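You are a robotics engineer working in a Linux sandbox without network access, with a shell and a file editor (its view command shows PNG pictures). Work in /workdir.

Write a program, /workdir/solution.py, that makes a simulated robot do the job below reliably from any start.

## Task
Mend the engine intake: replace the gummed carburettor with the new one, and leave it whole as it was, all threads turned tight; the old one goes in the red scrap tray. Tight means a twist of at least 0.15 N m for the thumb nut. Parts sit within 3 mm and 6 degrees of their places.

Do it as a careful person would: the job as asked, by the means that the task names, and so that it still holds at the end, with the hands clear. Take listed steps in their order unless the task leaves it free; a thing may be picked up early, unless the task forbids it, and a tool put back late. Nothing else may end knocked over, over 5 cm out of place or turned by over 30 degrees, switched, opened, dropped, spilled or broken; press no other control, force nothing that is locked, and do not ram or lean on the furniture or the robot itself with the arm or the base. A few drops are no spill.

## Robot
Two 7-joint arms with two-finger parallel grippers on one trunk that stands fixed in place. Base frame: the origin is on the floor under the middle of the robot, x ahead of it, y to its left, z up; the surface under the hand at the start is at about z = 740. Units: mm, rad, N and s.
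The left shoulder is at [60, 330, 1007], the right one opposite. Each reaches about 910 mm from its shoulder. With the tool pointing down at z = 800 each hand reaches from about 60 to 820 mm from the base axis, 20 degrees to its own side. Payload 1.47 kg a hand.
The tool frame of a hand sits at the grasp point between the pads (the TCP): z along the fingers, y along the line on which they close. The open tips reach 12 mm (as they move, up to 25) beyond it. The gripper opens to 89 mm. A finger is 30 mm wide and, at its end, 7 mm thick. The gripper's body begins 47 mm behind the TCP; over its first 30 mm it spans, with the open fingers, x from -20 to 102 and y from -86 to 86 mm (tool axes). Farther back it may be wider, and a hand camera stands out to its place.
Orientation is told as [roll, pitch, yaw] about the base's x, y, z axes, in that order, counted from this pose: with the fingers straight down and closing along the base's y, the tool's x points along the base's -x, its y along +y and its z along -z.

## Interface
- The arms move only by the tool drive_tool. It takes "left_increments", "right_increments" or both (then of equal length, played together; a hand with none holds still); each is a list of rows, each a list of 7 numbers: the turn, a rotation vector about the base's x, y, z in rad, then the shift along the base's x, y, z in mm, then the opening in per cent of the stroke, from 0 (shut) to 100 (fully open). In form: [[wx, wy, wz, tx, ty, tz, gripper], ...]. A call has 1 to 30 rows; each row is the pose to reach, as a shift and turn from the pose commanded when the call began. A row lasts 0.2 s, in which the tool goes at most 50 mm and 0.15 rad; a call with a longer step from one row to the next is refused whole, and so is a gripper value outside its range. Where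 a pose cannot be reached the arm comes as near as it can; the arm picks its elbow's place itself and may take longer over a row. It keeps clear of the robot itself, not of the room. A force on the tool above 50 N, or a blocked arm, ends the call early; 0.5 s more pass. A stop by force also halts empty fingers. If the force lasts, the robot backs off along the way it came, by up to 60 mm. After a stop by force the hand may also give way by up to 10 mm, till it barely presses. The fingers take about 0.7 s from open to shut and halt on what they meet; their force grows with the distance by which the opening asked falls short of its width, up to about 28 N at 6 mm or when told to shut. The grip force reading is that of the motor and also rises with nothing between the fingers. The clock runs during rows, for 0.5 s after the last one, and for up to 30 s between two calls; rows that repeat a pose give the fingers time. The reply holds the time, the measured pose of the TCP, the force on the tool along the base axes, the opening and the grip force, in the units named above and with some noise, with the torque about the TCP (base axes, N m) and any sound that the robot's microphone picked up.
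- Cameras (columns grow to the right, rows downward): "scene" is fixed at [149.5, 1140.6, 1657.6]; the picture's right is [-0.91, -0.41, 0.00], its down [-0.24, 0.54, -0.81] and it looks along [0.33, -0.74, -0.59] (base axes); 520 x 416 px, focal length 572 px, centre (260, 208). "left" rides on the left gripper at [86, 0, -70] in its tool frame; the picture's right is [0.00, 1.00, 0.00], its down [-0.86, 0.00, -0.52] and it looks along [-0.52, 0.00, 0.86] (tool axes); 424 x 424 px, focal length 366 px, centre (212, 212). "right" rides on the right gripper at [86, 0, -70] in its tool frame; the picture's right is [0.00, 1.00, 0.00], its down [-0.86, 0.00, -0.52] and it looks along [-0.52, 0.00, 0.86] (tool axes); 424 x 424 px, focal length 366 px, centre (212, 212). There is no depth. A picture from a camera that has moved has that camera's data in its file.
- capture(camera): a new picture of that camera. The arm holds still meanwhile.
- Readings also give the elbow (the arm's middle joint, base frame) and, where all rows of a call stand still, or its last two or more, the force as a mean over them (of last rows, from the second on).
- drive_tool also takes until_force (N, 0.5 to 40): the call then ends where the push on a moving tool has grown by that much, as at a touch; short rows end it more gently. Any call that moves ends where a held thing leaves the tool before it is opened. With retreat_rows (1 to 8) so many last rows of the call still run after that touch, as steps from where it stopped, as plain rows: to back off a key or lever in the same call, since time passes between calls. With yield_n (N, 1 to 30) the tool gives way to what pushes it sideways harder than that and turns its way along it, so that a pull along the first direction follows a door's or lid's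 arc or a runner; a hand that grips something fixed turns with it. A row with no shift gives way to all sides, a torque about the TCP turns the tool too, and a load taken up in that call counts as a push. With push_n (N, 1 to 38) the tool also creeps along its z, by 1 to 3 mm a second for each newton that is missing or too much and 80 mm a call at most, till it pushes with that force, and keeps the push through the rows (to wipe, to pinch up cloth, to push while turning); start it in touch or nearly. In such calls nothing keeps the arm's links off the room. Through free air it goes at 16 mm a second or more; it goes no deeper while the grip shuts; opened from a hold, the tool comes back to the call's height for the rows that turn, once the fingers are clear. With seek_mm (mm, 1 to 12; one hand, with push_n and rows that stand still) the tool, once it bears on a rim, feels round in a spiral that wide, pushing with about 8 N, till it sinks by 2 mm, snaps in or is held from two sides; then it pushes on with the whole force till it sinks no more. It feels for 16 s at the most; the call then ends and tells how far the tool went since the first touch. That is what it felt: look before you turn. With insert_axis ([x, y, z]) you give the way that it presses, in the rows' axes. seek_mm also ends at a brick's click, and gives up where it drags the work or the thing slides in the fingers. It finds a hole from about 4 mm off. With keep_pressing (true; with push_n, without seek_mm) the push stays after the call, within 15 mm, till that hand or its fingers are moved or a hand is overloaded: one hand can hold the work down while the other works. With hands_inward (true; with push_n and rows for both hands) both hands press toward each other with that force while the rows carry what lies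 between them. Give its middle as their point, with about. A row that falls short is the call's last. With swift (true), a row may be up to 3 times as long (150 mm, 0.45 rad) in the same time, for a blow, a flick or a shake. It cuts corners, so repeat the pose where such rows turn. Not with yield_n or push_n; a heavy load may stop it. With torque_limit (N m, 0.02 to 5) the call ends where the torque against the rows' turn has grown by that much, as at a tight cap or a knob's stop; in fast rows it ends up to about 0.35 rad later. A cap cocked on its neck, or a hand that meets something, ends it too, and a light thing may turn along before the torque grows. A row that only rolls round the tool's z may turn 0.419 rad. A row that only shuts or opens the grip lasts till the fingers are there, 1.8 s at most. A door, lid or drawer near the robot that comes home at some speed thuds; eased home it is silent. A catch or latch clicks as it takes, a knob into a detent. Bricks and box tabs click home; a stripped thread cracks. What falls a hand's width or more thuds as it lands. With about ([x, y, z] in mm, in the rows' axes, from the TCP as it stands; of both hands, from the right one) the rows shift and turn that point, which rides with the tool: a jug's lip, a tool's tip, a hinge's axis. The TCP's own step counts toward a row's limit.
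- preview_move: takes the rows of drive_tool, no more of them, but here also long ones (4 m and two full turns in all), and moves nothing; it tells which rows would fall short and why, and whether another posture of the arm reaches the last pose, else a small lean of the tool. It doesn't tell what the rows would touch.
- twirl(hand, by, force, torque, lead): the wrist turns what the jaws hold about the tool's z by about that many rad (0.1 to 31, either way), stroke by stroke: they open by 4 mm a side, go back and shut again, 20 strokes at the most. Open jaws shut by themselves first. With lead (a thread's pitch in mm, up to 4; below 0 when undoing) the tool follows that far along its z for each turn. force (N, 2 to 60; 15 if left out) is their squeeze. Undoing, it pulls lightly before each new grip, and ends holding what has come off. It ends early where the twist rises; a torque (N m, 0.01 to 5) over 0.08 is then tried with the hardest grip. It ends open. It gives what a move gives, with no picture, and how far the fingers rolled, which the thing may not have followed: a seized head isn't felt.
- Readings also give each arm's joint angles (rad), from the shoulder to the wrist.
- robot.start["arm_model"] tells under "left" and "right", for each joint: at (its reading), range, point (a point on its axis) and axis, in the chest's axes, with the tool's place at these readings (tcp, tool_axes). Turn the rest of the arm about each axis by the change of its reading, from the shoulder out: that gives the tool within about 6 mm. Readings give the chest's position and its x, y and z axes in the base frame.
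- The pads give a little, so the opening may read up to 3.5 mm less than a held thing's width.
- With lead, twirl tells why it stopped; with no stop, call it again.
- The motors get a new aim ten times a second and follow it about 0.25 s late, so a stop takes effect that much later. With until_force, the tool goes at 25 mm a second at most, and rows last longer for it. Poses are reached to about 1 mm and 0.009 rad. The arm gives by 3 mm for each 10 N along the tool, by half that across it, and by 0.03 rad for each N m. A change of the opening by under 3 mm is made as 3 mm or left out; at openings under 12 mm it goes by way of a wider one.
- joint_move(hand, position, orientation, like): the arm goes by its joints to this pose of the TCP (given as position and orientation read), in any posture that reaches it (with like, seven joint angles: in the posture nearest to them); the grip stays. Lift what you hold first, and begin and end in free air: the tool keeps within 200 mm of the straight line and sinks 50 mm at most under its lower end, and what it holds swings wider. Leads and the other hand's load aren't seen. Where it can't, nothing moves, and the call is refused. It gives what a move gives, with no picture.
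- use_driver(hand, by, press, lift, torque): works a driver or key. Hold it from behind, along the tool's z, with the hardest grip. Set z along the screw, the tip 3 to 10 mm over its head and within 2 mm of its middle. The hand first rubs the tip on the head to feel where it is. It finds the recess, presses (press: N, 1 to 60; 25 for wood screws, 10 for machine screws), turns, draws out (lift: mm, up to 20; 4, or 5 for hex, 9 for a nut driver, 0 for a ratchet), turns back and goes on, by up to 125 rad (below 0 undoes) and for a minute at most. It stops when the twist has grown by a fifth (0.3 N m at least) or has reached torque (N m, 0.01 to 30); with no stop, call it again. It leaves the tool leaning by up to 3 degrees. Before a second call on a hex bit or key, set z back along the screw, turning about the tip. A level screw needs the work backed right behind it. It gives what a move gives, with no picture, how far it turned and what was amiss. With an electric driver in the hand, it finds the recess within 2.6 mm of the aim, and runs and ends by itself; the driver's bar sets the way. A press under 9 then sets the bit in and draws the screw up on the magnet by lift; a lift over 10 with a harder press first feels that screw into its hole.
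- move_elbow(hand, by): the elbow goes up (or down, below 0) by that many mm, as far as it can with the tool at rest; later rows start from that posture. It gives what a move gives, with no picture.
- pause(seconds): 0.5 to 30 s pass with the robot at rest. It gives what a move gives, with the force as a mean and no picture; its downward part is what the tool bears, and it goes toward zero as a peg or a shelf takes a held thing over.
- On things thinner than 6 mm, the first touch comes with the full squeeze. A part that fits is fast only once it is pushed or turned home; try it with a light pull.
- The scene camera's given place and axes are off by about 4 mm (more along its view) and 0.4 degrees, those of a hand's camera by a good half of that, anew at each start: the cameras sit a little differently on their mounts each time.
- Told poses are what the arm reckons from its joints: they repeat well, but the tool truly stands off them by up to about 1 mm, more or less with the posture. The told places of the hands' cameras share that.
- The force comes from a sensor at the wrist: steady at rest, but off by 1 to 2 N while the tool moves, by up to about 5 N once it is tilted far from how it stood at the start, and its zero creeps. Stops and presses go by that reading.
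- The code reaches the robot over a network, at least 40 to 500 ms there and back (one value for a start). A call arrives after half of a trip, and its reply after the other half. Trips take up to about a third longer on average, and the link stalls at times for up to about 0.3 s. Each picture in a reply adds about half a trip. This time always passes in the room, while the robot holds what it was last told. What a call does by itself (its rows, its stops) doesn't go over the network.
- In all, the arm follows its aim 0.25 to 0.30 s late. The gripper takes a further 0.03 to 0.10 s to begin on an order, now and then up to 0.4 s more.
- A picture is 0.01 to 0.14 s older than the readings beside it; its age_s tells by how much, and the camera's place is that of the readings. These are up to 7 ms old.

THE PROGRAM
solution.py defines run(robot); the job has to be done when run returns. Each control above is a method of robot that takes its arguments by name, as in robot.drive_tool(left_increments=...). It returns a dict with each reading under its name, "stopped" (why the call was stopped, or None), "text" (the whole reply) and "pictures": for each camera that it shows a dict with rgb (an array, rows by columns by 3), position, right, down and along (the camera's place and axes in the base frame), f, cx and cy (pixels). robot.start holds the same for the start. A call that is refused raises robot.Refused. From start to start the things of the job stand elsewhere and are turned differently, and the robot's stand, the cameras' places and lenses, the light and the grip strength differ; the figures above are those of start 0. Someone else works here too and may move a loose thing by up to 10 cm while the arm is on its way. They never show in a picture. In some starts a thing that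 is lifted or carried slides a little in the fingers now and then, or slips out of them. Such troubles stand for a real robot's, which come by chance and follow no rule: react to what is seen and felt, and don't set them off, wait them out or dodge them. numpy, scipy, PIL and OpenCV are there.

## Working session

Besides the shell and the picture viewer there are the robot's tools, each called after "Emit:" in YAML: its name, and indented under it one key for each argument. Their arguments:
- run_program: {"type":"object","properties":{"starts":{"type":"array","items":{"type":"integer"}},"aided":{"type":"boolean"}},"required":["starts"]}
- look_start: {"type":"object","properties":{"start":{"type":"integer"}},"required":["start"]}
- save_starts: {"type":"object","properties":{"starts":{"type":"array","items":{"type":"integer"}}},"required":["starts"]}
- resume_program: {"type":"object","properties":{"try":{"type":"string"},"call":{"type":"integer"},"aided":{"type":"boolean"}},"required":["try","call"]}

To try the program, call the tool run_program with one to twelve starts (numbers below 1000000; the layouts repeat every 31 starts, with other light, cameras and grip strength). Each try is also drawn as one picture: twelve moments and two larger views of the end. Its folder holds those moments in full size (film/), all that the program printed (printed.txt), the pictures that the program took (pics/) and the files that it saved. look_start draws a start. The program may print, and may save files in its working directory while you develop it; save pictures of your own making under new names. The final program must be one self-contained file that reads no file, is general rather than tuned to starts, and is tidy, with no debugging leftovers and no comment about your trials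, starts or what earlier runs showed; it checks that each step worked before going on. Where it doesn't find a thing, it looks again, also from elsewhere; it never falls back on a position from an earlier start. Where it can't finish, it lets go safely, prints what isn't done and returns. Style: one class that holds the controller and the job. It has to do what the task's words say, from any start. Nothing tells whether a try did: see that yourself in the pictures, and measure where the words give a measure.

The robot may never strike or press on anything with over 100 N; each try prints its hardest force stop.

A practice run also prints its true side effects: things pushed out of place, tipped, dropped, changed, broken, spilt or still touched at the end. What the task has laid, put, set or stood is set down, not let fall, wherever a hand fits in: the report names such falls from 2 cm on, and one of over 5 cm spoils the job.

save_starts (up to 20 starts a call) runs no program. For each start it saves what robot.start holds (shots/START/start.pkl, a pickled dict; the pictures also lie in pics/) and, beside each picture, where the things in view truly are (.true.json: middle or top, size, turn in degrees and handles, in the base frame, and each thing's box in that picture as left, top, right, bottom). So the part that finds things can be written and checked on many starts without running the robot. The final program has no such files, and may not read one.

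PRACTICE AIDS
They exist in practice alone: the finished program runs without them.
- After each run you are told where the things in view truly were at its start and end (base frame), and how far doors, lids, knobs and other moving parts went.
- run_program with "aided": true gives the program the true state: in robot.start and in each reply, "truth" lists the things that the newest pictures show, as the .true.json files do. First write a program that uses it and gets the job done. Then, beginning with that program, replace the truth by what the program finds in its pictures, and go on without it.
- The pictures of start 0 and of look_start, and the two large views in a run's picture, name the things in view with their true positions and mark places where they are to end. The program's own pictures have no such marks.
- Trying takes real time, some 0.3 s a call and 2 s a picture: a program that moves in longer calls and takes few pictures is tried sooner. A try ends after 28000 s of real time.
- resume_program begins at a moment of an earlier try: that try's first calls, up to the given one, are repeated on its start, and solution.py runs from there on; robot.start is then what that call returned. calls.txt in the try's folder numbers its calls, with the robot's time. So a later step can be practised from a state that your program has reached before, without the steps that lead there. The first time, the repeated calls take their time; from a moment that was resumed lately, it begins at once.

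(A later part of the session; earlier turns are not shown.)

```bash
cd /workdir; cat dev/parts/d_arms.py
```

```text
# ---------------------------------------------------------------------------------------- arms

STROKE = 89.0
UPPER_ARM, FOREARM, HAND, WRIST_OFFSET = 297.7, 351.1, 247.0, 76.0
REACH = 636.0  # from the shoulder to the wrist, a little short of full stretch
ROLL = 2.8  # the usable range of the last joint, either way
PARKING = np.array([280.0, 350.0])  # where the left hand waits; the right one waits opposite
GRIPPER_CORNERS = np.array([*product((-20, 102), (-86, 86), (-47,)), (-45, -86, -77), (-45, 86, -77)])


def make_arm(start, name, side):
    shoulder = np.array(start["arm_model"][name]["point"][0]) @ np.array(start["chest axes"])
    return SimpleNamespace(name=name, side=side, shoulder=shoulder + start["chest position"],
                           opening=STROKE, load=None, held=STROKE, parked=False)


def wrist_of(arm, tool):
    """The wrist's place as seen from the shoulder, and the way in which the hand stands off it.

    That is the way of the forearm, taken across the fingers; its length tells how bent the wrist is.
    """
    fingers = tool[..., :3, 2]
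    hub = tool[..., :3, 3] - HAND * fingers - arm.shoulder
    spoke = hub * (1, 1, 0)
    for _ in range(3):
        wrist = hub - WRIST_OFFSET * unit(spoke)
        span = np.clip(norm(wrist, axis=-1, keepdims=True), 100, REACH)
        drop = np.arccos((FOREARM ** 2 + span ** 2 - UPPER_ARM ** 2) / (2 * FOREARM * span)) + 0.223
        slope = np.maximum(np.arccos(-unit(wrist)[..., 2:]) - drop, 0.25)
        forearm = np.concatenate([unit(hub[..., :2]) * np.sin(slope), -np.cos(slope)], -1)
        spoke = forearm - dot(forearm, fingers)[..., None] * fingers
    return hub - WRIST_OFFSET * unit(spoke), spoke


def roll_of(arm, tool):
    """The angle of the last joint at a pose of the tool."""
    _, spoke = wrist_of(arm, tool)
    return arm.side * np.arctan2(dot(spoke, tool[..., :3, 1]), dot(spoke, tool[..., :3, 0]))


def rolled_to(arm, tool, roll):
    """The pose turned about the fingers till the last joint is at an angle."""
    return tool @ upright(yaw=arm.side * (roll_of(arm, tool) - roll))


def pointing_down(arm, point, roll):
    return rolled_to(arm, pose(point) @ DOWN, roll)


def posture(arm, tool):
    """Rough joint angles for a pose of the tool, with the elbow straight above the arm's line."""
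    wrist, _ = wrist_of(arm, tool)
    span = min(norm(wrist), REACH)
    lift = np.arccos((UPPER_ARM ** 2 + span ** 2 - FOREARM ** 2) / (2 * UPPER_ARM * span))
    bend = np.arccos((span ** 2 - UPPER_ARM ** 2 - FOREARM ** 2) / (2 * UPPER_ARM * FOREARM))
    shoulder, elbow = np.arccos(wrist[2] / norm(wrist)) - lift - 0.172, bend + 0.395
    lean = np.arcsin(tool[:2, 2] @ unit(wrist[:2]))
    return [-arm.side * np.arctan2(wrist[1], wrist[0]), shoulder, 0.0, elbow, 0.0,
            np.pi - lean - shoulder - elbow, roll_of(arm, tool)]


def strain(arm, tool):
    """How awkward a pose of the tool is for an arm: 0 at best, infinite if it is out of reach."""
    wrist, spoke = wrist_of(arm, tool)
    span, lean = norm(wrist, axis=-1), tilt_of(tool @ DOWN)
    roll, bend = abs(roll_of(arm, tool)) + 0.3 * lean, dot(spoke, unit(wrist * (1, 1, 0)))
    cost = (0.05 * roll + 2 * np.maximum(roll - 2.3, 0) + 2 * lean * (1 + lean)
            + np.maximum(abs(span - 475) - 125, 0) * np.where(span > 475, 1, lean) / 40
            + 5 * np.maximum(0.4 - bend, 0))
    cramped = (norm(wrist[..., :2], axis=-1) < 150) | (bend < 0.1)
    in_the_way = norm(tool[..., :2, 3] - PARKING * (1, -arm.side), axis=-1) < 230
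    return np.where((span > REACH) | cramped | in_the_way | (roll > ROLL + 0.05), np.inf, cost)


def within_reach(arm, tool):
    """The pose itself, or the nearest one toward the shoulder that the arm reaches."""
    for _ in range(150):
        if norm(wrist_of(arm, tool)[0]) <= REACH:
            break
        tool = upright(*3 * unit(arm.shoulder[:2] - tool[:2, 3])) @ tool
    return tool


def lean_of(tool):
    """The turn that takes fingers which point straight down to those of a pose."""
    return unit(np.cross(tool[:3, 2], (0, 0, 1))) * tilt_of(tool @ DOWN)


def path_between(arm, start, goal):
    """Poses along the straight line between two, turning the way that the last joint allows."""
    rolls = arm.roll + wrap(roll_of(arm, start) - arm.roll), roll_of(arm, goal)
    ends = np.array([(*tool[:3, 3], *lean_of(tool), roll) for tool, roll in zip((start, goal), rolls)])
    change = ends[1] - ends[0]
    count = int(max(norm(change[:3]) / 25, norm(change[3:]) / 0.11 + norm(change[:2]) / 50)) + 2
    return [rolled_to(arm, pose(step[:3], step[3:6]) @ DOWN, step[6])
            for step in np.linspace(*ends, count)]


def opening_for(width):
    return np.minimum(width + 20, STROKE)


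def tips_at(opening):
    """How far the finger tips reach beyond the TCP."""
    return np.sqrt(55 ** 2 - (opening / 2 - 9) ** 2) - 30


def underside(tool, width):
    """The height of the hand's lowest point; the gripper's body counts with a margin."""
    x, y, z = np.moveaxis(tool[..., 2, :3], -1, 0)
    fingers = z * tips_at(width) - 15 * abs(x) - (width / 2 + 8) * abs(y)
    return tool[..., 2, 3] + np.minimum(fingers, (tool[..., 2, :3] @ GRIPPER_CORNERS.T).min(-1) - 8)


def clearance(arm, tool, width, points):
    """The distance to the nearest point from the forearm and the hand as it closes on a width."""
    x, y, z = np.moveaxis(apply(inv(tool), points).astype(np.float32), -1, 0)
    y, width = abs(y), np.float32(width)[..., None]
    outside = opening_for(width) / 2 + np.where(z < -15, 20, 8)
    gaps = [np.maximum.reduce([abs(x) - 15, width / 2 - y, y - outside, z - tips_at(width), -47 - z]),
            np.maximum.reduce([x - 102, np.where(z < -77, -45, -20) - x, y - 86, z + 47, -300 - z])]
    wrist = wrist_of(arm, tool)[0][..., None, :]
    gaps += [norm(points - arm.shoulder - link, axis=-1) - 70 for link in (wrist, 0.8 * wrist + (0, 0, 25))]
    return np.minimum.reduce(gaps).min(-1, initial=200)


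# --------------------------------------------------------------------------------------- parts

# Heights over the top of the air cleaner.
PASSAGE, NUT_TOP, STUD_TOP, CARBURETTOR_TOP, TABLE_TOP = 130.0, 18.0, 7.5, -44.0, -170.0
THREAD = 6.0  # how far a nut rides up its stud before it is free
PITCH = 1.0
TIGHT = 0.25  # N m
NUT_GRIP = upright(z=11) @ DOWN

ENGINE_POINTS = np.array([*product(np.linspace(-46, 46, 7), (-32, 32), (-108, -135)),
                          *product((-46, 46), (-16, 0, 16), (-108, -135)),
                          *product((-30, -15, 0, 15, 30), (-55, 55), (-122,)),
                          *product((0,), (-70, 70), (-128,)),
                          *product(np.linspace(-85, 85, 9), np.linspace(-60, 60, 7), (-168,)),
                          *product(STUDS, (0,), np.linspace(-94, STUD_TOP, 8))])


def grips_round(frame, width, depth, effort=0.0, leans=np.arange(36) * np.pi / 18, slide=0.0):
    """Ways to grip across the y axis of a frame, with the tips so deep beyond its origin.

    Each has the tool's pose in the part's frame, the width between the pads and how much less it
    is liked than the best.
    """
    tips = pose((slide, 0, depth - tips_at(width)))
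    return [(frame @ pose(turn=(0, lean, 0)) @ upright(yaw=yaw) @ DOWN @ tips, width, effort)
            for lean in leans for yaw in (0, np.pi)]


def nut_grips():
    return [grip for yaw in np.arange(6) * np.pi / 6 for slide in (0, -6, 6)
            for grip in grips_round(upright(z=-6.5, yaw=yaw), 24.7, 7.4, abs(slide) / 12, slide=slide)]


def carburettor_grips():
    """By the ears of the top flange or of both, by the flanges' faces, and over the bowl."""
    return [*grips_round(upright(z=-3, yaw=np.pi / 2), 72, 6, leans=np.arange(-3, 4) * np.pi / 18),
            *grips_round(upright(z=-25, yaw=np.pi / 2), 72, 20, 0.7),
            *grips_round(upright(z=-10, yaw=np.pi / 2), 72, 14, 2.0),
            *grips_round(upright(z=-40, yaw=np.pi / 2), 72, 14, 2.0),
            *grips_round(pose((0, 0, -25), (np.pi / 2, 0, 0)), 50, 8, 1.0),
            *grips_round(pose((0, -9, -25)), 68, 14, 4.0)]


def side_grips(width, depth):
    return grips_round(np.eye(4), width, depth, leans=(0,))


def grip_table(grips):
    return np.array(grips, [("pose", float, (4, 4)), ("width", float), ("effort", float)])


def make_part(name, forms, grips, squeeze=0.0):
    """A loose thing that looks like one of some shapes. The fingers are told to shut to squeeze."""
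    return SimpleNamespace(name=name, forms=forms, form=forms[0], grips=grip_table(grips),
                           squeeze=squeeze, pose=None, seat=None, lost=True, mounted=False)


def heights_of(form, place):
    """The heights of a shape's lowest and highest points."""
    heights = apply(place, form.corners)[:, 2]
    return heights.min(), heights.max()


def alike(found, known, period):
    """Of the poses that look the same as the one found, the one turned most like a known pose."""
    if known is None or found[:3, 2] @ known[:3, 2] < 0.9:
        return found
    turn = yaw_of(inv(found) @ known)
    return found @ upright(yaw=round(turn / period) * period if period else turn)
```

```bash
cd /workdir; sed -n 1,420p dev/parts/e_job.py
```

```text
# ----------------------------------------------------------------------------------------- job

LIKELY, SURE = 0.33, 0.45  # the scores that are worth a close look, and that count as a sighting
REGRIP = 4.0  # the cost of setting a part down and taking it anew
CELL = 10.0
CELLS = np.stack(np.mgrid[NEAR:FAR:CELL, -WIDE:WIDE + 1:CELL], -1)


class IntakeRepair:
    """Drives the robot and does the job.

    A step that goes wrong raises RuntimeError and is tried again; a thing that is nowhere to be
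    found raises LookupError, which ends the job.
    """

    def __init__(self, robot):
        self.robot = robot
        self.arms = [make_arm(robot.start, "left", 1), make_arm(robot.start, "right", -1)]
        self.note(robot.start)
        self.first_views = [make_view(robot.start["pictures"][name]) for name in ("scene", "left", "right")]
        for arm, view in zip(self.arms, self.first_views[1:]):
            arm.aim, arm.mount = arm.tool, inv(arm.tool) @ view.pose
        self.main = self.arms[0]  # the arm that works on the engine
        self.engine = None  # the pose of the air cleaner when it is fitted
        self.table = 740.0
        self.bare = np.zeros(CELLS.shape[:2], bool)  # where the table was seen to be free
        for view in self.first_views:
            self.map_table(view)
        self.surveyed = False
        self.bumps = 0

        self.nuts = [make_part(f"{which} thumb nut", [NUT], nut_grips()) for which in ("first", "second")]
        self.old = make_part("gummed carburettor", [OLD_CARBURETTOR], carburettor_grips())
        self.new = make_part("new carburettor", [NEW_CARBURETTOR], carburettor_grips())
        self.tray = make_part("scrap tray", [TRAY], [])
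        self.cleaner = make_part("air cleaner", [CLEANER], side_grips(59.5, 47.5))
        # The pieces of the air cleaner are handled singly only if it comes apart.
        self.cover = make_part("air cleaner cover", [shape([COVER], np.pi)], side_grips(59.5, 30))
        self.base = make_part("filter base", STACKS, side_grips(59.5, 47.5))
        self.filters = [make_part("paper element", [shape([ELEMENT], np.pi)], side_grips(42.2, 22)),
                        make_part("foam ring", [shape([FOAM], np.pi)], side_grips(50.5, 26), 48)]
        self.parts = [*self.nuts, self.old, self.new, self.tray,
                      self.cleaner, self.cover, self.base, *self.filters]

    # ---------------------------------------------------------------------------------- moving

    def note(self, reply):
        for arm in self.arms:
            turn = Rotation.from_euler("xyz", reply[arm.name + "_orientation"]).as_rotvec()
            arm.tool = pose(reply[arm.name + "_position"], turn) @ DOWN
            arm.force = reply[arm.name + "_force"][2]
            arm.twist = reply[arm.name + "_wrist_torque"][2]
            arm.width = reply[arm.name + "_grip_width"]
            arm.roll = reply[arm.name + "_joint angles"][6]

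    def call(self, arm, aim, control, **arguments):
        """Run one control that takes an arm to an aim. Returns whether it was stopped early."""
        try:
            reply = getattr(self.robot, control)(**arguments)
        except self.robot.Refused as refusal:
            raise RuntimeError(f"the robot refused a move ({refusal})") from refusal
        self.note(reply)
        arm.aim = arm.tool if reply["stopped"] or "push_n" in arguments else aim
        if arm.load and arm.width < arm.held - 8:
            part, arm.load = arm.load, None
            part.pose, part.lost, part.mounted = arm.tool @ inv(arm.grip), True, False
            raise RuntimeError(f"the {part.name} slipped out of the fingers")
        return bool(reply["stopped"])

    def drive(self, arm, steps, **options):
        """Play rows, each a turn and a shift from the arm's aim."""
        rows = [[*map(float, step), float(arm.opening) / STROKE * 100] for step in steps]
        options[arm.name + "_increments"] = rows
        return self.call(arm, moved(arm.aim, rows[-1][:6]), "drive_tool", **options)

    def follow(self, arm, poses, **options):
        """Pass through poses, one a row. Returns whether the arm was stopped."""
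        for first in range(0, len(poses), 20):
            if self.drive(arm, [way_between(arm.aim, each) for each in poses[first:first + 20]], **options):
                return True
        return False

    def move(self, arm, goal, step=25.0, **options):
        """Go straight to a pose, by so many mm a row. Returns whether the arm was stopped."""
        return self.follow(arm, steps_between(arm.aim, goal, step, 0.14), **options)

    def check_way(self, stopped):
        """Count a stop where the way should have been free."""
        if stopped:
            self.bumps += 1
            raise RuntimeError("the arm was stopped on its way")

    def reach(self, arm, goal, **options):
        """Go straight to a pose where nothing should be met."""
        if self.move(arm, goal, **options) or not agree(arm.tool, goal, 8, 0.1):
            arm.aim = arm.tool
            raise RuntimeError("the hand didn't get where it was sent")

    def settle(self, arm, goal):
        """Take out what is left sideways between the measured pose and the goal."""
        for _ in range(4):
            if apart(arm.tool, goal) > 0.5:
                self.move(arm, upright(*0.6 * (goal - arm.tool)[:2, 3]) @ arm.aim)

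    def feel_down(self, arm, goal, force):
        """Go down till a touch that is expected at the goal. Returns the height left over it."""
        if not self.move(arm, raised(goal, 6), until_force=force + 3):
            self.move(arm, raised(goal, -10), step=1.2, until_force=force)
        return arm.tool[2, 3] - goal[2, 3]

    def carry(self, arm, goal):
        """Take the load to a pose or over it, as low as what stands on the way allows."""
        obstacles = self.obstacles(but=arm.load)
        path = path_between(arm, arm.aim, self.cleared(arm, goal, obstacles))
        first, last = path[0][2, 3], path[-1][2, 3]
        heights = [self.cleared(arm, raised(tool, min(first, last) - tool[2, 3]), obstacles)[2, 3]
                   for tool in path]
        heights[0], heights[-1] = max(heights[0], first), last
        heights = np.minimum(np.maximum.accumulate(heights), np.maximum.accumulate(heights[::-1])[::-1])
        path = [within_reach(arm, raised(tool, height - tool[2, 3]))
                for tool, height in zip(path, maximum_filter1d(heights, 3))]
        self.check_way(self.follow(arm, [step for ends in zip([arm.aim, *path], path)
                                         for step in steps_between(*ends, 30, 0.115)]))
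        if not agree(arm.tool, path[-1], 8, 0.1):
            arm.aim = arm.tool
            self.swing(arm, self.passage(arm, path[-1]))
            self.reach(arm, path[-1])

    def turn(self, arm, angle, rise=0.0, axis=None, step=0.41, **options):
        """Turn the tool about an upright axis, its own unless another is given."""
        lever = np.zeros(3) if axis is None else arm.aim[:3, 3] - axis
        shares = np.linspace(0, 1, int(abs(angle) / step) + 2)[1:]
        return self.drive(arm, [(0, 0, share * angle,
                                 *apply(upright(z=share * rise, yaw=share * angle), lever) - lever)
                                for share in shares], **options)

    def set_fingers(self, arm, opening):
        arm.opening = opening
        self.drive(arm, [np.zeros(6)])

    def rest(self, arm):
        self.call(arm, arm.aim, "pause", seconds=0.5)

    def passage(self, arm, tool):
        """The pose over a given one from which the hand clears all on the table."""
        height = self.table - TABLE_TOP + PASSAGE
        return within_reach(arm, raised(tool, max(height - tool[2, 3], 0)))

    def swing(self, arm, goal):
        """Rise to the height of passage and go over to a pose up there."""
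        if arm.aim[2, 3] < self.passage(arm, arm.aim)[2, 3] - 5:
            self.check_way(self.move(arm, self.passage(arm, arm.aim), step=35))
        angles = Rotation.from_matrix((goal @ DOWN)[:3, :3]).as_euler("xyz")
        self.check_way(self.call(arm, goal, "joint_move", hand=arm.name, position=goal[:3, 3].tolist(),
                                 orientation=angles.tolist(), like=list(map(float, posture(arm, goal)))))

    def park(self, arm):
        if not arm.parked:
            self.swing(arm, upright(*PARKING * (1, arm.side), self.table + 400, 1.5 * arm.side) @ DOWN)
            arm.parked = True

    def go_to(self, arm, tool, opening):
        """Bring an empty hand to a pose from above, with the other arm out of the way."""
        for other in self.arms:
            if other is not arm:
                self.park(other)
        arm.parked = False
        self.swing(arm, self.passage(arm, tool))
        arm.opening = opening
        self.reach(arm, within_reach(arm, tool))

    # ---------------------------------------------------------------------------------- seeing

    def look(self, arm):
        self.rest(arm)
        view = make_view(self.robot.capture(camera=arm.name)["pictures"][arm.name])
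        view.pose = arm.tool @ arm.mount
        self.map_table(view)
        return view

    def look_at_scene(self):
        for arm in self.arms:
            self.park(arm)
        view = make_view(self.robot.capture(camera="scene")["pictures"]["scene"])
        self.map_table(view)
        return view

    def looks_at(self, point, height):
        """Pictures of a point by the nearer hand from about so high over it, the best side first."""
        arm = min(self.arms, key=lambda each: norm(point - each.shoulder))
        obstacles, options = self.obstacles(), []
        for roll in (-2.5, -0.85, 0.85, 2.5):
            tool = pointing_down(arm, point + (0, 0, height), roll) @ pose((0.6 * height - 44, 0, 0))
            tool = within_reach(arm, self.cleared(arm, tool, obstacles, 35))
            x, y, depth = apply(inv(tool @ arm.mount), point)
            options.append((np.hypot(x, y) / depth + depth / 500 + 0.05 * strain(arm, tool), tool))
        for cost, tool in sorted(options, key=lambda option: option[0]):
            if cost < np.inf:
                self.go_to(arm, tool, STROKE)
                yield self.look(arm)

    def wide_views(self, last=None):
        """Pictures, one after another, of the table round a place and then of all of it."""
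        if last is not None:
            yield from islice(self.looks_at(np.r_[last[:2, 3], self.table], 300), 1)
        yield self.look_at_scene()
        for x, y in ((420, 110), (420, 340), (720, 400), (720, 130),
                     (720, -130), (720, -400), (420, -340), (420, -110)):
            yield from islice(self.looks_at(np.array([x, y, self.table]), 300), 1)
        if last is not None:
            yield from islice(self.looks_at(np.r_[self.engine[:2, 3], self.table], 300), 4)

    def survey(self):
        """Look over all of the table for free room, unless that has been done."""
        if not self.surveyed:
            self.surveyed = True
            for _ in self.wide_views():
                pass

    def map_table(self, view):
        cells = apply(inv(view.pose), np.dstack([CELLS, np.full(CELLS.shape[:2], self.table)]))
        self.bare |= read_layers(view, view.colours, TEAL, pixels(view, cells), 0) > 0

    def doubt_table(self, point):
        self.bare &= norm(CELLS - point, axis=2) > 80

    def on_engine(self, place):
        return apart(place, self.engine) < 65 and place[2, 3] > self.table + 100

    def floor_at(self, part, place):
        """The height of what a part rests on at a place."""
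        x, y, _ = (inv(self.engine) @ place)[:3, 3]
        if self.on_engine(place):
            on_stud = part.form is NUT and np.hypot(abs(x) - STUDS[1], y) < 6
            return heights_of(part.form, part.seat)[0] + THREAD * on_stud
        if part is not self.tray and self.in_tray(place):
            return self.table + 4
        return self.table + 6 * (abs(x) < 85 and abs(y) < 60)

    def in_tray(self, place):
        return not self.tray.lost and (abs((inv(self.tray.pose) @ place)[:2, 3]) < (72, 57)).all()

    def candidates(self, part, view, near, radius):
        """What may be a part round a place in a picture: (pose, score, shape), the best first."""
        floor = self.floor_at(part, near)
        twins = [other.pose[:2, 3] for other in self.parts
                 if other is not part and not other.lost and np.allclose(other.form.box, part.form.box)]
        found = []
        for form in part.forms:
            rests = [raised(rest, floor) for rest in form.rests[:1 if part.pose is None else None]]
            found += [(*each, form) for each in find_resting(view, form, rests, near[:2, 3], radius, twins)]
        side_up = np.zeros(3) if part.lost else part.pose[2, :3]
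        return sorted(found, key=lambda each: -each[1] * (1.1 if each[0][2, :3] @ side_up > 0.9 else 1))

    def sight(self, part, view, near, radius):
        """Note a part's pose if a close picture shows it round a place. Returns whether it does."""
        place, score, form = [*self.candidates(part, view, near, radius), (near, 0.0, part.form)][0]
        leaning, better = refine(view, form, place, (0.15, 0.15, 0.15, 5, 5, 5), 4)
        if better > 1.2 * score:
            place, score = leaning, better
        else:
            place = raised(place, self.floor_at(part, place) - heights_of(form, place)[0])
        part.lost = score < SURE
        if not part.lost:
            part.form, part.pose = form, alike(place, part.pose, form.period)
            part.mounted = (part.seat is not None
                            and agree(alike(place, part.seat, form.period), part.seat, 5, 0.15))
        return not part.lost

    def look_for(self, part, near, radius=45, sides=1):
        """Take a close look round a place, from up to so many sides, for a part."""
        views = self.looks_at(apply(near, part.form.box.mean(0)), 110 + part.form.box[1, 0])
        return any(self.sight(part, view, near, radius) for view in islice(views, sides))

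    def spot(self, part, views, decoys):
        """Take a close look at what may be a part in some wide pictures. Returns whether it is."""
        found, limit = [], len(decoys) + len(views) + 1
        for view in views:
            eye, along = view.pose[:3, 3], view.pose[:3, 2]
            distance = (self.table - eye[2]) / along[2]
            found += self.candidates(part, view, pose(eye + along * distance), min(0.8 * distance, 750))
        for place, score, _ in sorted(found, key=lambda each: -each[1]):
            if score > LIKELY and len(decoys) < limit and all(apart(place, each) > 30 for each in decoys):
                decoys.append(place)
                if self.look_for(part, place, sides=1 if score < SURE else 2):
                    return True
        return False

    def search(self, part):
        """Look for a part where it was last, then everywhere. Returns whether it was found."""
        last, decoys = part.pose, []
        if last is not None and part.seat is not None and apart(last, self.engine) < 90:
            if self.look_for(part, raised(self.engine, part.seat[2, 3] - self.engine[2, 3]), 60, 2):
                return True
        views = self.wide_views(self.engine if last is None else last)
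        return any(self.spot(part, [view], decoys) for view in views)

    def locate(self, part):
        if part.lost and not self.search(part):
            raise LookupError(f"the {part.name} is nowhere to be seen")

    def review(self, part):
        """Make sure that a part still is where it was, or find it anew."""
        if not part.lost:
            self.look_for(part, part.pose)
        self.locate(part)

    def check_grip(self, arm):
        """Measure how the held part now lies between the fingers."""
        view = self.look(arm)
        found, score = find_held(view, arm.load.form, arm.tool, arm.tool @ inv(arm.grip))
        if score < LIKELY:
            raise RuntimeError(f"the {arm.load.name} doesn't show between the fingers")
        arm.grip = inv(found) @ arm.tool

    # -------------------------------------------------------------------------------- planning

    def obstacles(self, but=None):
        """Points on all known things, and high up over the parts of the table that were never seen."""
        things = [part for part in self.parts if not part.lost]
        hidden = CELLS[::2, ::2][cv2.erode(1 - self.bare.astype(np.uint8), np.ones((9, 9)))[::2, ::2] > 0]
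        for part in things:
            hidden = hidden[norm(hidden - part.pose[:2, 3], axis=1) > 45 + 1.5 * part.form.box[1, 0]]
        points = [apply(part.pose, part.form.edges[::2, 0]) for part in things if part is not but]
        if self.engine is not None:
            hidden = hidden[norm(hidden - self.engine[:2, 3], axis=1) > 160]
            points.append(apply(self.engine, ENGINE_POINTS))
        layers = self.table + np.resize((265, 60, 265, 160), len(hidden))
        return np.vstack([*points, np.c_[hidden, layers]])

    def cleared(self, arm, tool, obstacles, margin=12):
        """A pose, raised till the hand and its load are clear of the table and of all on it."""
        obstacles = obstacles[norm(obstacles[:, :2] - tool[:2, 3], axis=1) < 420]
        for _ in range(60):
            room = min(clearance(arm, tool, arm.held, obstacles), underside(tool, arm.held) - self.table)
            if arm.load:
                form, place = arm.load.form, tool @ inv(arm.grip)
                points = apply(inv(place), obstacles)
                room = min(room, heights_of(form, place)[0] - self.table,
                           np.maximum(form.box[0] - points, points - form.box[1]).max(1).min(initial=200))
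            if room >= margin:
                break
            tool = raised(tool, 6)
        return tool

    def costs(self, place, grips, obstacles):
        """How awkward it is for each arm to hold a part at a place with each grip, if it can at all."""
        fitted, tools = self.on_engine(place), place @ grips["pose"]
        gap = underside(tools, grips["width"]) - self.table
        steep = (tilt_of(tools @ DOWN) < (0.15 if fitted else 1.25)) & (abs(tools[:, 2, 1]) < 0.25)
        obstacles = obstacles[norm(obstacles[:, :2] - place[:2, 3], axis=1) < 420]
        costs = np.full((len(self.arms), len(grips)), np.inf)
        for arm, row in zip(self.arms, costs):
            if arm is self.main or not fitted:
                cost = np.maximum(strain(arm, tools), strain(arm, raised(tools, 50))) + grips["effort"]
                wrist = wrist_of(arm, tools)[0][:, 2] + arm.shoulder[2] - self.table
                able = steep & (gap > -4) & (wrist > 120) & (cost < np.inf)
                room = clearance(arm, tools[able], grips["width"][able], obstacles)
                cost = cost[able] + np.maximum(-gap[able], 0) + np.maximum(15 - room, 0) / 5
                row[able] = np.where(room > -3, cost, np.inf)
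        return costs

    def free_spots(self, part):
        """For one spot of bare table after another, the poses in which a part can rest there.

        Roomy spots near the engine come first.
        """
        bare = cv2.morphologyEx(self.bare.astype(np.uint8), cv2.MORPH_CLOSE, np.ones((5, 5)))
        room = cv2.distanceTransform(np.pad(bare, 1), cv2.DIST_L2, 5)[1:-1, 1:-1] * CELL
        room = np.minimum(room, norm(CELLS - self.engine[:2, 3], axis=2) - 70)
        for other in self.parts:
            if other is not part and not other.lost:
                room = np.minimum(room, norm(CELLS - other.pose[:2, 3], axis=2) - other.form.box[1, 0] + 15)
        span = norm(CELLS - self.main.shoulder[:2], axis=2)
        merit = np.minimum(room, 125) - 0.15 * norm(CELLS - self.engine[:2, 3], axis=2)
        merit[(room < part.form.box[1, 0] + 45) | (span < 330) | (span > 620)] = -np.inf
        while merit.max() > -np.inf:
            cell = CELLS[np.unravel_index(merit.argmax(), merit.shape)]
            merit[norm(CELLS - cell, axis=2) < 50] = -np.inf
            yield [upright(*cell, self.table, yaw) @ rest
                   for rest in part.form.rests for yaw in np.arange(12) * np.pi / 6]

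    def plan(self, part, goals):
        """The arm, the grip and the next place for a part on its way to one of its goals.

        Without goals any free spot will do. Where no hand gets there in one go, or the part lies
        on its side, the next place is a free spot at which it is taken anew.
        """
        obstacles = self.obstacles(but=part)
        first, *last = (self.costs(place, part.grips, obstacles) for place in [part.pose, *goals])
        options = []
        if goals and tilt_of(part.pose) < 0.2 and (first + last).min() < np.inf:
            options.append((first + last, goals))
        elif first.min() < np.inf:
            for stops in self.free_spots(part):
                between = np.array([self.costs(stop, part.grips, obstacles) for stop in stops])
                onward = (between + np.min(last, 0)).min((1, 2)) if goals else np.zeros(len(stops))
                onward[tilt_of(np.array(stops)) > 0.2] = np.inf
                for _ in range(4):
                    by_grip = (between + onward[:, None, None]).min(0)
                    onward = np.minimum(onward, (between + by_grip).min((1, 2)) + REGRIP)
                total = first + between + onward[:, None, None] + 0.4 * len(options)
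                if total.min() < np.inf:
                    options.append((total, stops))
                if len(options) == 4:
                    break
        if not options:
            part.lost = True
            self.survey()
            raise RuntimeError(f"no hand can take the {part.name} where it has to go")
        total, places = min(options, key=lambda option: option[0].min())
        place, arm, grip = np.unravel_index(total.argmin(), total.shape)
        return self.arms[arm], part.grips[grip], places[place]

    # -------------------------------------------------------------------------------- handling

    def take(self, part, goals=()):
        """Pick a part up, following it if it has been moved. Returns the arm and where to go."""
        for _ in range(6):
            self.locate(part)
```

```bash
cd /workdir; sed -n 420,830p dev/parts/e_job.py
```

```text
            self.locate(part)
            arm, grip, goal = self.plan(part, goals)
            planned, tool = part.pose, part.pose @ grip["pose"]
            hover = max(heights_of(part.form, planned)[1] + 25 - underside(tool, grip["width"]), 45)
            arm.held = grip["width"]
            try:
                self.go_to(arm, raised(tool, hover), opening_for(arm.held))
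                if self.sight(part, self.look(arm), planned, 25) and agree(part.pose, planned, 12, 0.2):
                    self.grasp(arm, part, part.pose @ grip["pose"])
                    return arm, goal
            except RuntimeError:
                self.distrust(part, grip)
                raise
        raise RuntimeError(f"the {part.name} is never where it was seen")

    def distrust(self, part, grip):
        """Make a grip that failed, and those like it, less attractive."""
        part.grips["effort"] += [agree(each, grip["pose"], 15, 0.3) for each in part.grips["pose"]]

    def grasp(self, arm, part, tool):
        tool = raised(tool, max(self.table - 1.5 - underside(tool, arm.held), 0))
        self.reach(arm, raised(tool, arm.aim[2, 3] - tool[2, 3]))
        self.reach(arm, tool, until_force=5)
        self.set_fingers(arm, part.squeeze)
        self.rest(arm)
        if not -7 < arm.width - arm.held < 3:
            raise RuntimeError(f"the fingers missed the {part.name}")
        arm.load, arm.grip = part, inv(part.pose) @ arm.tool
        self.lift(arm)

    def lift(self, arm):
        """Draw the held part straight up, off the studs if it is on them."""
        part = arm.load
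        place = arm.tool @ inv(arm.grip)
        goal = within_reach(arm, raised(arm.aim, 25))
        if self.on_engine(place):
            goal = raised(arm.aim, self.engine[2, 3] + STUD_TOP + 15 - heights_of(part.form, place)[0])
        if self.move(arm, goal, until_force=12):
            part.mounted = self.on_engine(place)
            raise RuntimeError(f"the {part.name} is stuck")
        part.mounted = False

    def let_go(self, arm):
        """Open the fingers and draw them up and away from what they held."""
        if arm.load:
            arm.load.pose, arm.load = arm.tool @ inv(arm.grip), None
        self.set_fingers(arm, opening_for(arm.held))
        rise = min((self.passage(arm, arm.aim) - arm.aim)[2, 3], 70)
        self.move(arm, within_reach(arm, raised(arm.aim, rise)))

    def set_down(self, arm, place):
        part = arm.load
        self.carry(arm, raised(place @ arm.grip, 20))
        if self.feel_down(arm, place @ arm.grip, 3) > 22:
            self.doubt_table(place[:2, 3])
            raise RuntimeError(f"something is in the way of the {part.name}")
        self.let_go(arm)
        if not self.sight(part, self.look(arm), part.pose, 25) and not self.look_for(part, part.pose):
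            raise RuntimeError(f"the {part.name} isn't where it was put")

    def put_aside(self, arm):
        """Set the held part down on a free spot, upright if that can be done."""
        part, grips = arm.load, grip_table([(arm.grip, arm.held, 0)])
        obstacles = self.obstacles(but=part)
        for stops in self.free_spots(part):
            costs = [self.costs(stop, grips, obstacles)[self.arms.index(arm), 0] + REGRIP * tilt_of(stop)
                     + 0.2 * abs(roll_of(arm, stop @ arm.grip) - arm.roll) for stop in stops]
            if min(costs) < np.inf:
                return self.set_down(arm, stops[np.argmin(costs)])
        raise RuntimeError(f"there is no room for the {part.name}")

    def fetch(self, part, goals):
        """Get a part into a hand that can take it to one of its goals. Returns arm and goal."""
        for _ in range(7):
            arm, goal = self.take(part, goals)
            if any(goal is each for each in goals):
                return arm, goal
            self.set_down(arm, goal)
        raise RuntimeError(f"the {part.name} can't be brought where it has to go")

    def hold_over(self, arm, place, gap):
        """Bring the held part to so many mm over a place, as it is seen to lie in the hand."""
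        self.carry(arm, raised(place @ arm.grip, gap + 12))
        self.check_grip(arm)
        self.reach(arm, raised(place @ arm.grip, gap), until_force=5)
        self.settle(arm, place @ arm.grip)

    def mount(self, part):
        """Slide a part down the studs onto its seat."""
        self.locate(part)
        if part.mounted:
            return
        arm, seat = self.fetch(part, [part.seat])
        self.hold_over(arm, seat, self.engine[2, 3] + STUD_TOP + 4 - heights_of(part.form, seat)[0])
        stopped = self.move(arm, raised(arm.aim, -12), step=1.2, until_force=4)
        for _ in range(4):
            if stopped:
                self.drive(arm, [np.zeros(6)] * 2, push_n=8, seek_mm=5)
            left = self.feel_down(arm, raised(arm.aim, (seat @ arm.grip - arm.aim)[2, 3]), 4)
            stopped = left > 6
            if not stopped:
                break
        else:
            raise RuntimeError(f"the {part.name} doesn't go onto the studs")
        if left < -4.5 and part.form is CLEANER:
            for point in np.linspace(part.pose[:2, 3], seat[:2, 3], 8):
                self.doubt_table(point)
            arm.load = self.split_cleaner()
            raise RuntimeError("the filter base has dropped out of the air cleaner")
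        self.let_go(arm)
        if not (self.sight(part, self.look(arm), seat, 5) and part.mounted):
            raise RuntimeError(f"the {part.name} doesn't show on its seat")

    def split_cleaner(self):
        """Note that what was taken for the whole air cleaner is only its cover, and return that."""
        if self.cleaner is not self.cover:
            self.cover.pose, self.cover.lost = self.cleaner.pose, self.cleaner.lost
            self.cleaner.pose, self.cleaner.lost = None, True
            self.cleaner = self.cover
        return self.cover

    def recover(self):
        """After a mishap: put down what is held, get the hands clear and find what was lost."""
        for arm in self.arms:
            if arm.load and not arm.load.mounted:
                self.put_aside(arm)
            elif not arm.parked:
                self.let_go(arm)
        for part in self.parts:
            if part.lost and part.pose is not None:
                self.locate(part)
                if part.form is CLEANER and self.spot(self.base, [next(self.wide_views(part.pose))], []):
                    self.split_cleaner()

    # ----------------------------------------------------------------------------- the threads

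    def reach_nut(self, nut, way):
        """Bring the open fingers round a nut on its stud, wound back for a stroke (way 1 undoes)."""
        arm = self.main
        tool = rolled_to(arm, nut.pose @ NUT_GRIP, -way * arm.side * ROLL)
        arm.held = nut.grips["width"][0]
        self.go_to(arm, raised(tool, 35), opening_for(arm.held))
        self.reach(arm, tool, until_force=5)

    def regrip(self, arm, nut, way):
        """Grip a nut on its stud afresh, wound back for a stroke. Returns the idle force and twist."""
        arm.load = None
        self.set_fingers(arm, 33)
        self.move(arm, upright(*nut.pose[:3, 3], yaw_of(arm.aim @ DOWN)) @ NUT_GRIP)
        self.turn(arm, -way * ROLL - arm.side * (arm.roll + wrap(roll_of(arm, arm.aim) - arm.roll)))
        idle = arm.force, arm.twist
        self.set_fingers(arm, 0)
        if abs(arm.width - arm.held) > 3:
            raise RuntimeError(f"the fingers missed the {nut.name}")
        arm.load, arm.grip = nut, inv(nut.pose) @ arm.tool
        return idle

    def stroke(self, arm, nut, angle, **options):
        """Turn the gripped nut and follow its thread. Returns whether the twist stopped it."""
        before = arm.roll
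        stopped = self.turn(arm, angle, angle * PITCH / (2 * np.pi), **options)
        turned = arm.side * (arm.roll - before) if stopped else angle
        nut.pose = raised(nut.pose, turned * PITCH / (2 * np.pi))
        return stopped

    def threaded(self, arm, idle_force):
        """Try the gripped nut with a light pull. One that is free stays lifted."""
        self.drive(arm, [(0, 0, 0, 0, 0, 3.5)] * 3)
        if arm.force > idle_force - 2.5:
            return False
        self.move(arm, raised(arm.aim, -3.5))
        return True

    def remove_nut(self, nut):
        arm = self.main
        if nut.mounted:
            nut.pose = upright(*nut.seat[:2, 3], nut.pose[2, 3])
            self.reach_nut(nut, 1)
            for _ in range(12):
                idle_force, _ = self.regrip(arm, nut, 1)
                self.stroke(arm, nut, 2 * ROLL)
                if not self.threaded(arm, idle_force):
                    break
            else:
                raise RuntimeError(f"the {nut.name} doesn't come off")
            self.lift(arm)
            self.put_aside(arm)
        elif not nut.lost and self.on_engine(nut.pose):
            self.set_down(*self.take(nut))

    def start_nut(self, nut):
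        """Set a nut on its stud and turn it till it has caught the thread."""
        on_tip = raised(nut.seat, THREAD)
        arm, _ = self.fetch(nut, [on_tip])
        wound = pointing_down(arm, on_tip[:3, 3], arm.side * ROLL)
        goal = on_tip @ upright(yaw=yaw_of(wound @ DOWN) - yaw_of(on_tip @ arm.grip @ DOWN))
        self.hold_over(arm, goal, 7)
        for _ in range(3):
            self.rest(arm)
            idle_force = arm.force
            if abs(self.feel_down(arm, goal @ arm.grip, 2)) > 4:
                raise RuntimeError(f"the {nut.name} missed its stud")
            nut.pose = goal
            self.move(arm, raised(arm.aim, -1.5))
            for _ in range(2):
                self.stroke(arm, nut, -ROLL, axis=goal[:3, 3], step=0.145)
            if self.threaded(arm, idle_force):
                nut.mounted = True
                return
            self.move(arm, raised(arm.aim, 6))
            for _ in range(2):
                self.turn(arm, ROLL, axis=goal[:3, 3], step=0.145)
        raise RuntimeError(f"the {nut.name} doesn't catch its thread")

    def screw_on(self, nut):
        arm = self.main
        if nut.mounted:
            nut.pose = upright(*nut.seat[:2, 3], nut.pose[2, 3])
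            self.reach_nut(nut, -1)
        else:
            self.start_nut(nut)
        for _ in range(12):
            self.regrip(arm, nut, -1)
            if self.stroke(arm, nut, -2 * ROLL, torque_limit=0.1):
                break
        for _ in range(5):
            _, idle_twist = self.regrip(arm, nut, -1)
            self.stroke(arm, nut, -2.9, step=0.1, torque_limit=TIGHT)
            self.stroke(arm, nut, -0.09, step=0.03)
            if arm.twist - idle_twist > 0.85 * TIGHT:
                break
        else:
            raise RuntimeError(f"the {nut.name} doesn't get tight")
        self.let_go(arm)
        if nut.pose[2, 3] > nut.seat[2, 3] + 3:
            self.remove_nut(nut)
            raise RuntimeError(f"the {nut.name} jammed before it was home")

    # ------------------------------------------------------------------------------- the steps

    def find_engine(self):
        for view in chain(self.first_views, self.wide_views()):
            rests = [upright(z=self.table - TABLE_TOP)]
            rough, score = best_of(find_resting(view, INTAKE, rests, (600, 0), 650))
            if score > LIKELY and self.measure_engine(rough):
                return
        raise LookupError("the engine is nowhere to be seen")

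    def measure_engine(self, rough):
        """Measure the intake from three sides; this also tells how the hand's camera really sits."""
        arm = self.main = min(self.arms, key=lambda each: norm(rough[:3, 3] - each.shoulder))
        self.go_to(arm, pointing_down(arm, rough[:3, 3] + (0, 0, PASSAGE), -np.pi / 2), STROKE)
        rests = [upright(z=rough[2, 3])]
        rough, score = best_of(find_resting(self.look(arm), INTAKE, rests, rough[:2, 3], 80, play=5))
        if score < SURE:
            return False
        views = []
        for roll in (-np.pi / 2, 0, np.pi / 2):
            self.go_to(arm, pointing_down(arm, rough[:3, 3] + (0, 0, 90), roll), STROKE)
            views.append(self.look(arm))
        rough[2, 3] = self.touch_nut(arm, rough) - NUT_TOP

        def model(values):
            engine, correction = rough @ upright(*values[:2], 0, values[2]), pose(values[3:6], values[6:])
            return [inv(view.pose @ correction) @ engine for view in views]

        values, score = fit(INTAKE, views, model, (5, 5, 0.05, 2, 2, 2, 0.004, 0.004, 0.004), 6)
        if score < SURE:
            return False
        arm.mount = arm.mount @ pose(values[3:6], values[6:])
        self.note_engine(rough @ upright(*values[:2], 0, values[2]))
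        return True

    def touch_nut(self, arm, engine):
        """The height of a nut's top, felt with the tips of the shut fingers."""
        tool = pointing_down(arm, apply(engine, (STUDS[0], 0, NUT_TOP + tips_at(0))), np.pi / 2)
        self.set_fingers(arm, 0)
        self.reach(arm, raised(tool, 25))
        if not self.move(arm, raised(tool, -20), step=1.2, until_force=3):
            raise RuntimeError("the fingers didn't feel the intake")
        height = arm.tool[2, 3] - tips_at(0)
        self.move(arm, raised(arm.aim, 30))
        return height

    def note_engine(self, engine):
        self.engine, self.table = engine, engine[2, 3] + TABLE_TOP
        for nut, x in zip(self.nuts, STUDS):
            nut.seat = engine @ upright(x, 0, NUT_TOP)
        for part in (self.cleaner, self.cover, self.base, *self.filters):
            part.seat = engine
        self.old.seat = raised(engine, CARBURETTOR_TOP)
        for part in (*self.nuts, self.cleaner):
            part.pose, part.lost, part.mounted = part.seat, False, True

    def find_loose_things(self):
        for part in (self.new, self.tray):
            if part.lost and not self.spot(part, self.first_views, []):
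                self.locate(part)

    def remove_nuts(self):
        for nut in self.nuts:
            self.remove_nut(nut)

    def remove_cleaner(self):
        """Take the air cleaner off and note which way round the carburettor sits under it."""
        old = self.old
        for part in (self.cleaner, self.base):
            if part.mounted:
                self.set_down(*self.take(part))
        for view in self.looks_at(old.seat[:3, 3], 130):
            if self.base.lost and self.sight(self.base, view, self.engine, 5):
                self.split_cleaner()
                raise RuntimeError("the filter base has stayed on the engine")
            if self.sight(old, view, old.seat, 5):
                old.pose = old.seat = self.new.seat = alike(old.seat, old.pose, np.pi)
                old.mounted = True
                return
        raise RuntimeError("the gummed carburettor doesn't show on the engine")

    def scrap_old(self):
        old = self.old
        for _ in range(4):
            self.review(self.tray)
            if not old.mounted:
                self.review(old)
                if self.in_tray(old.pose @ pose(old.form.box.mean(0))):
                    return
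            places = [self.tray.pose @ upright(x, 0, 19, yaw) @ upright(y=9)
                      for x in (0, -20, 20) for yaw in np.arange(8) * np.pi / 4]
            self.set_down(*self.fetch(old, places))
        raise RuntimeError("the gummed carburettor doesn't get into the tray")

    def fit_new(self):
        self.mount(self.new)

    def fit_cleaner(self):
        if self.cleaner is self.cover:
            self.mount(self.base)
            for piece in self.filters[STACKS.index(self.base.form):]:
                if not piece.lost or self.search(piece):
                    self.mount(piece)
                else:
                    print(f"The {piece.name} is missing, unless it is stuck in the cover.")
        self.mount(self.cleaner)

    def inspect(self):
        self.scrap_old()
        for view in self.looks_at(self.engine[:3, 3], 130):
            found, score = refine(view, INTAKE, self.engine, (0.1, 0.1, 0.1, 5, 5, 5), 4)
            if score > SURE and agree(found, self.engine, 3, 0.1):
                return
        raise LookupError("the intake doesn't look whole")

    def withdraw(self):
        """Put down what is still held, if need be right where it is, and take the hands away."""
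        for arm in self.arms:
            with suppress(RuntimeError):
                if arm.load and not arm.load.mounted:
                    self.put_aside(arm)
            with suppress(RuntimeError):
                if arm.load and not arm.load.mounted:
                    height = heights_of(arm.load.form, arm.tool @ inv(arm.grip))[0] - self.table
                    self.feel_down(arm, raised(arm.aim, -height), 3)
            with suppress(RuntimeError):
                if not arm.parked:
                    self.let_go(arm)
                    self.park(arm)

    def attempt(self, step, *arguments):
        """Do a step, recovering from mishaps. Returns whether it was done."""
        for mishaps in range(10):
            if self.bumps > 2:
                break
            try:
                if mishaps:
                    self.recover()
                step(*arguments)
                return True
            except RuntimeError as mishap:
                print(f"Trouble: {mishap}.")
            except LookupError as loss:
                print(f"Giving up: {loss}.")
                break
        return False

    def run(self):
        steps = [("finding the engine", self.find_engine),
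                 ("finding the new carburettor and the tray", self.find_loose_things),
                 ("taking the thumb nuts off", self.remove_nuts),
                 ("taking the air cleaner off", self.remove_cleaner),
                 ("scrapping the gummed carburettor", self.scrap_old),
                 ("fitting the new carburettor", self.fit_new),
                 ("fitting the air cleaner", self.fit_cleaner),
                 *((f"tightening the {nut.name}", self.screw_on, nut) for nut in self.nuts),
                 ("the last look", self.inspect)]
        while steps and self.attempt(*steps[0][1:]):
            steps.pop(0)
        self.withdraw()
        print(f"Not done: {', '.join(step[0] for step in steps)}." if steps else "The intake is mended.")


def run(robot):
    IntakeRepair(robot).run()
```

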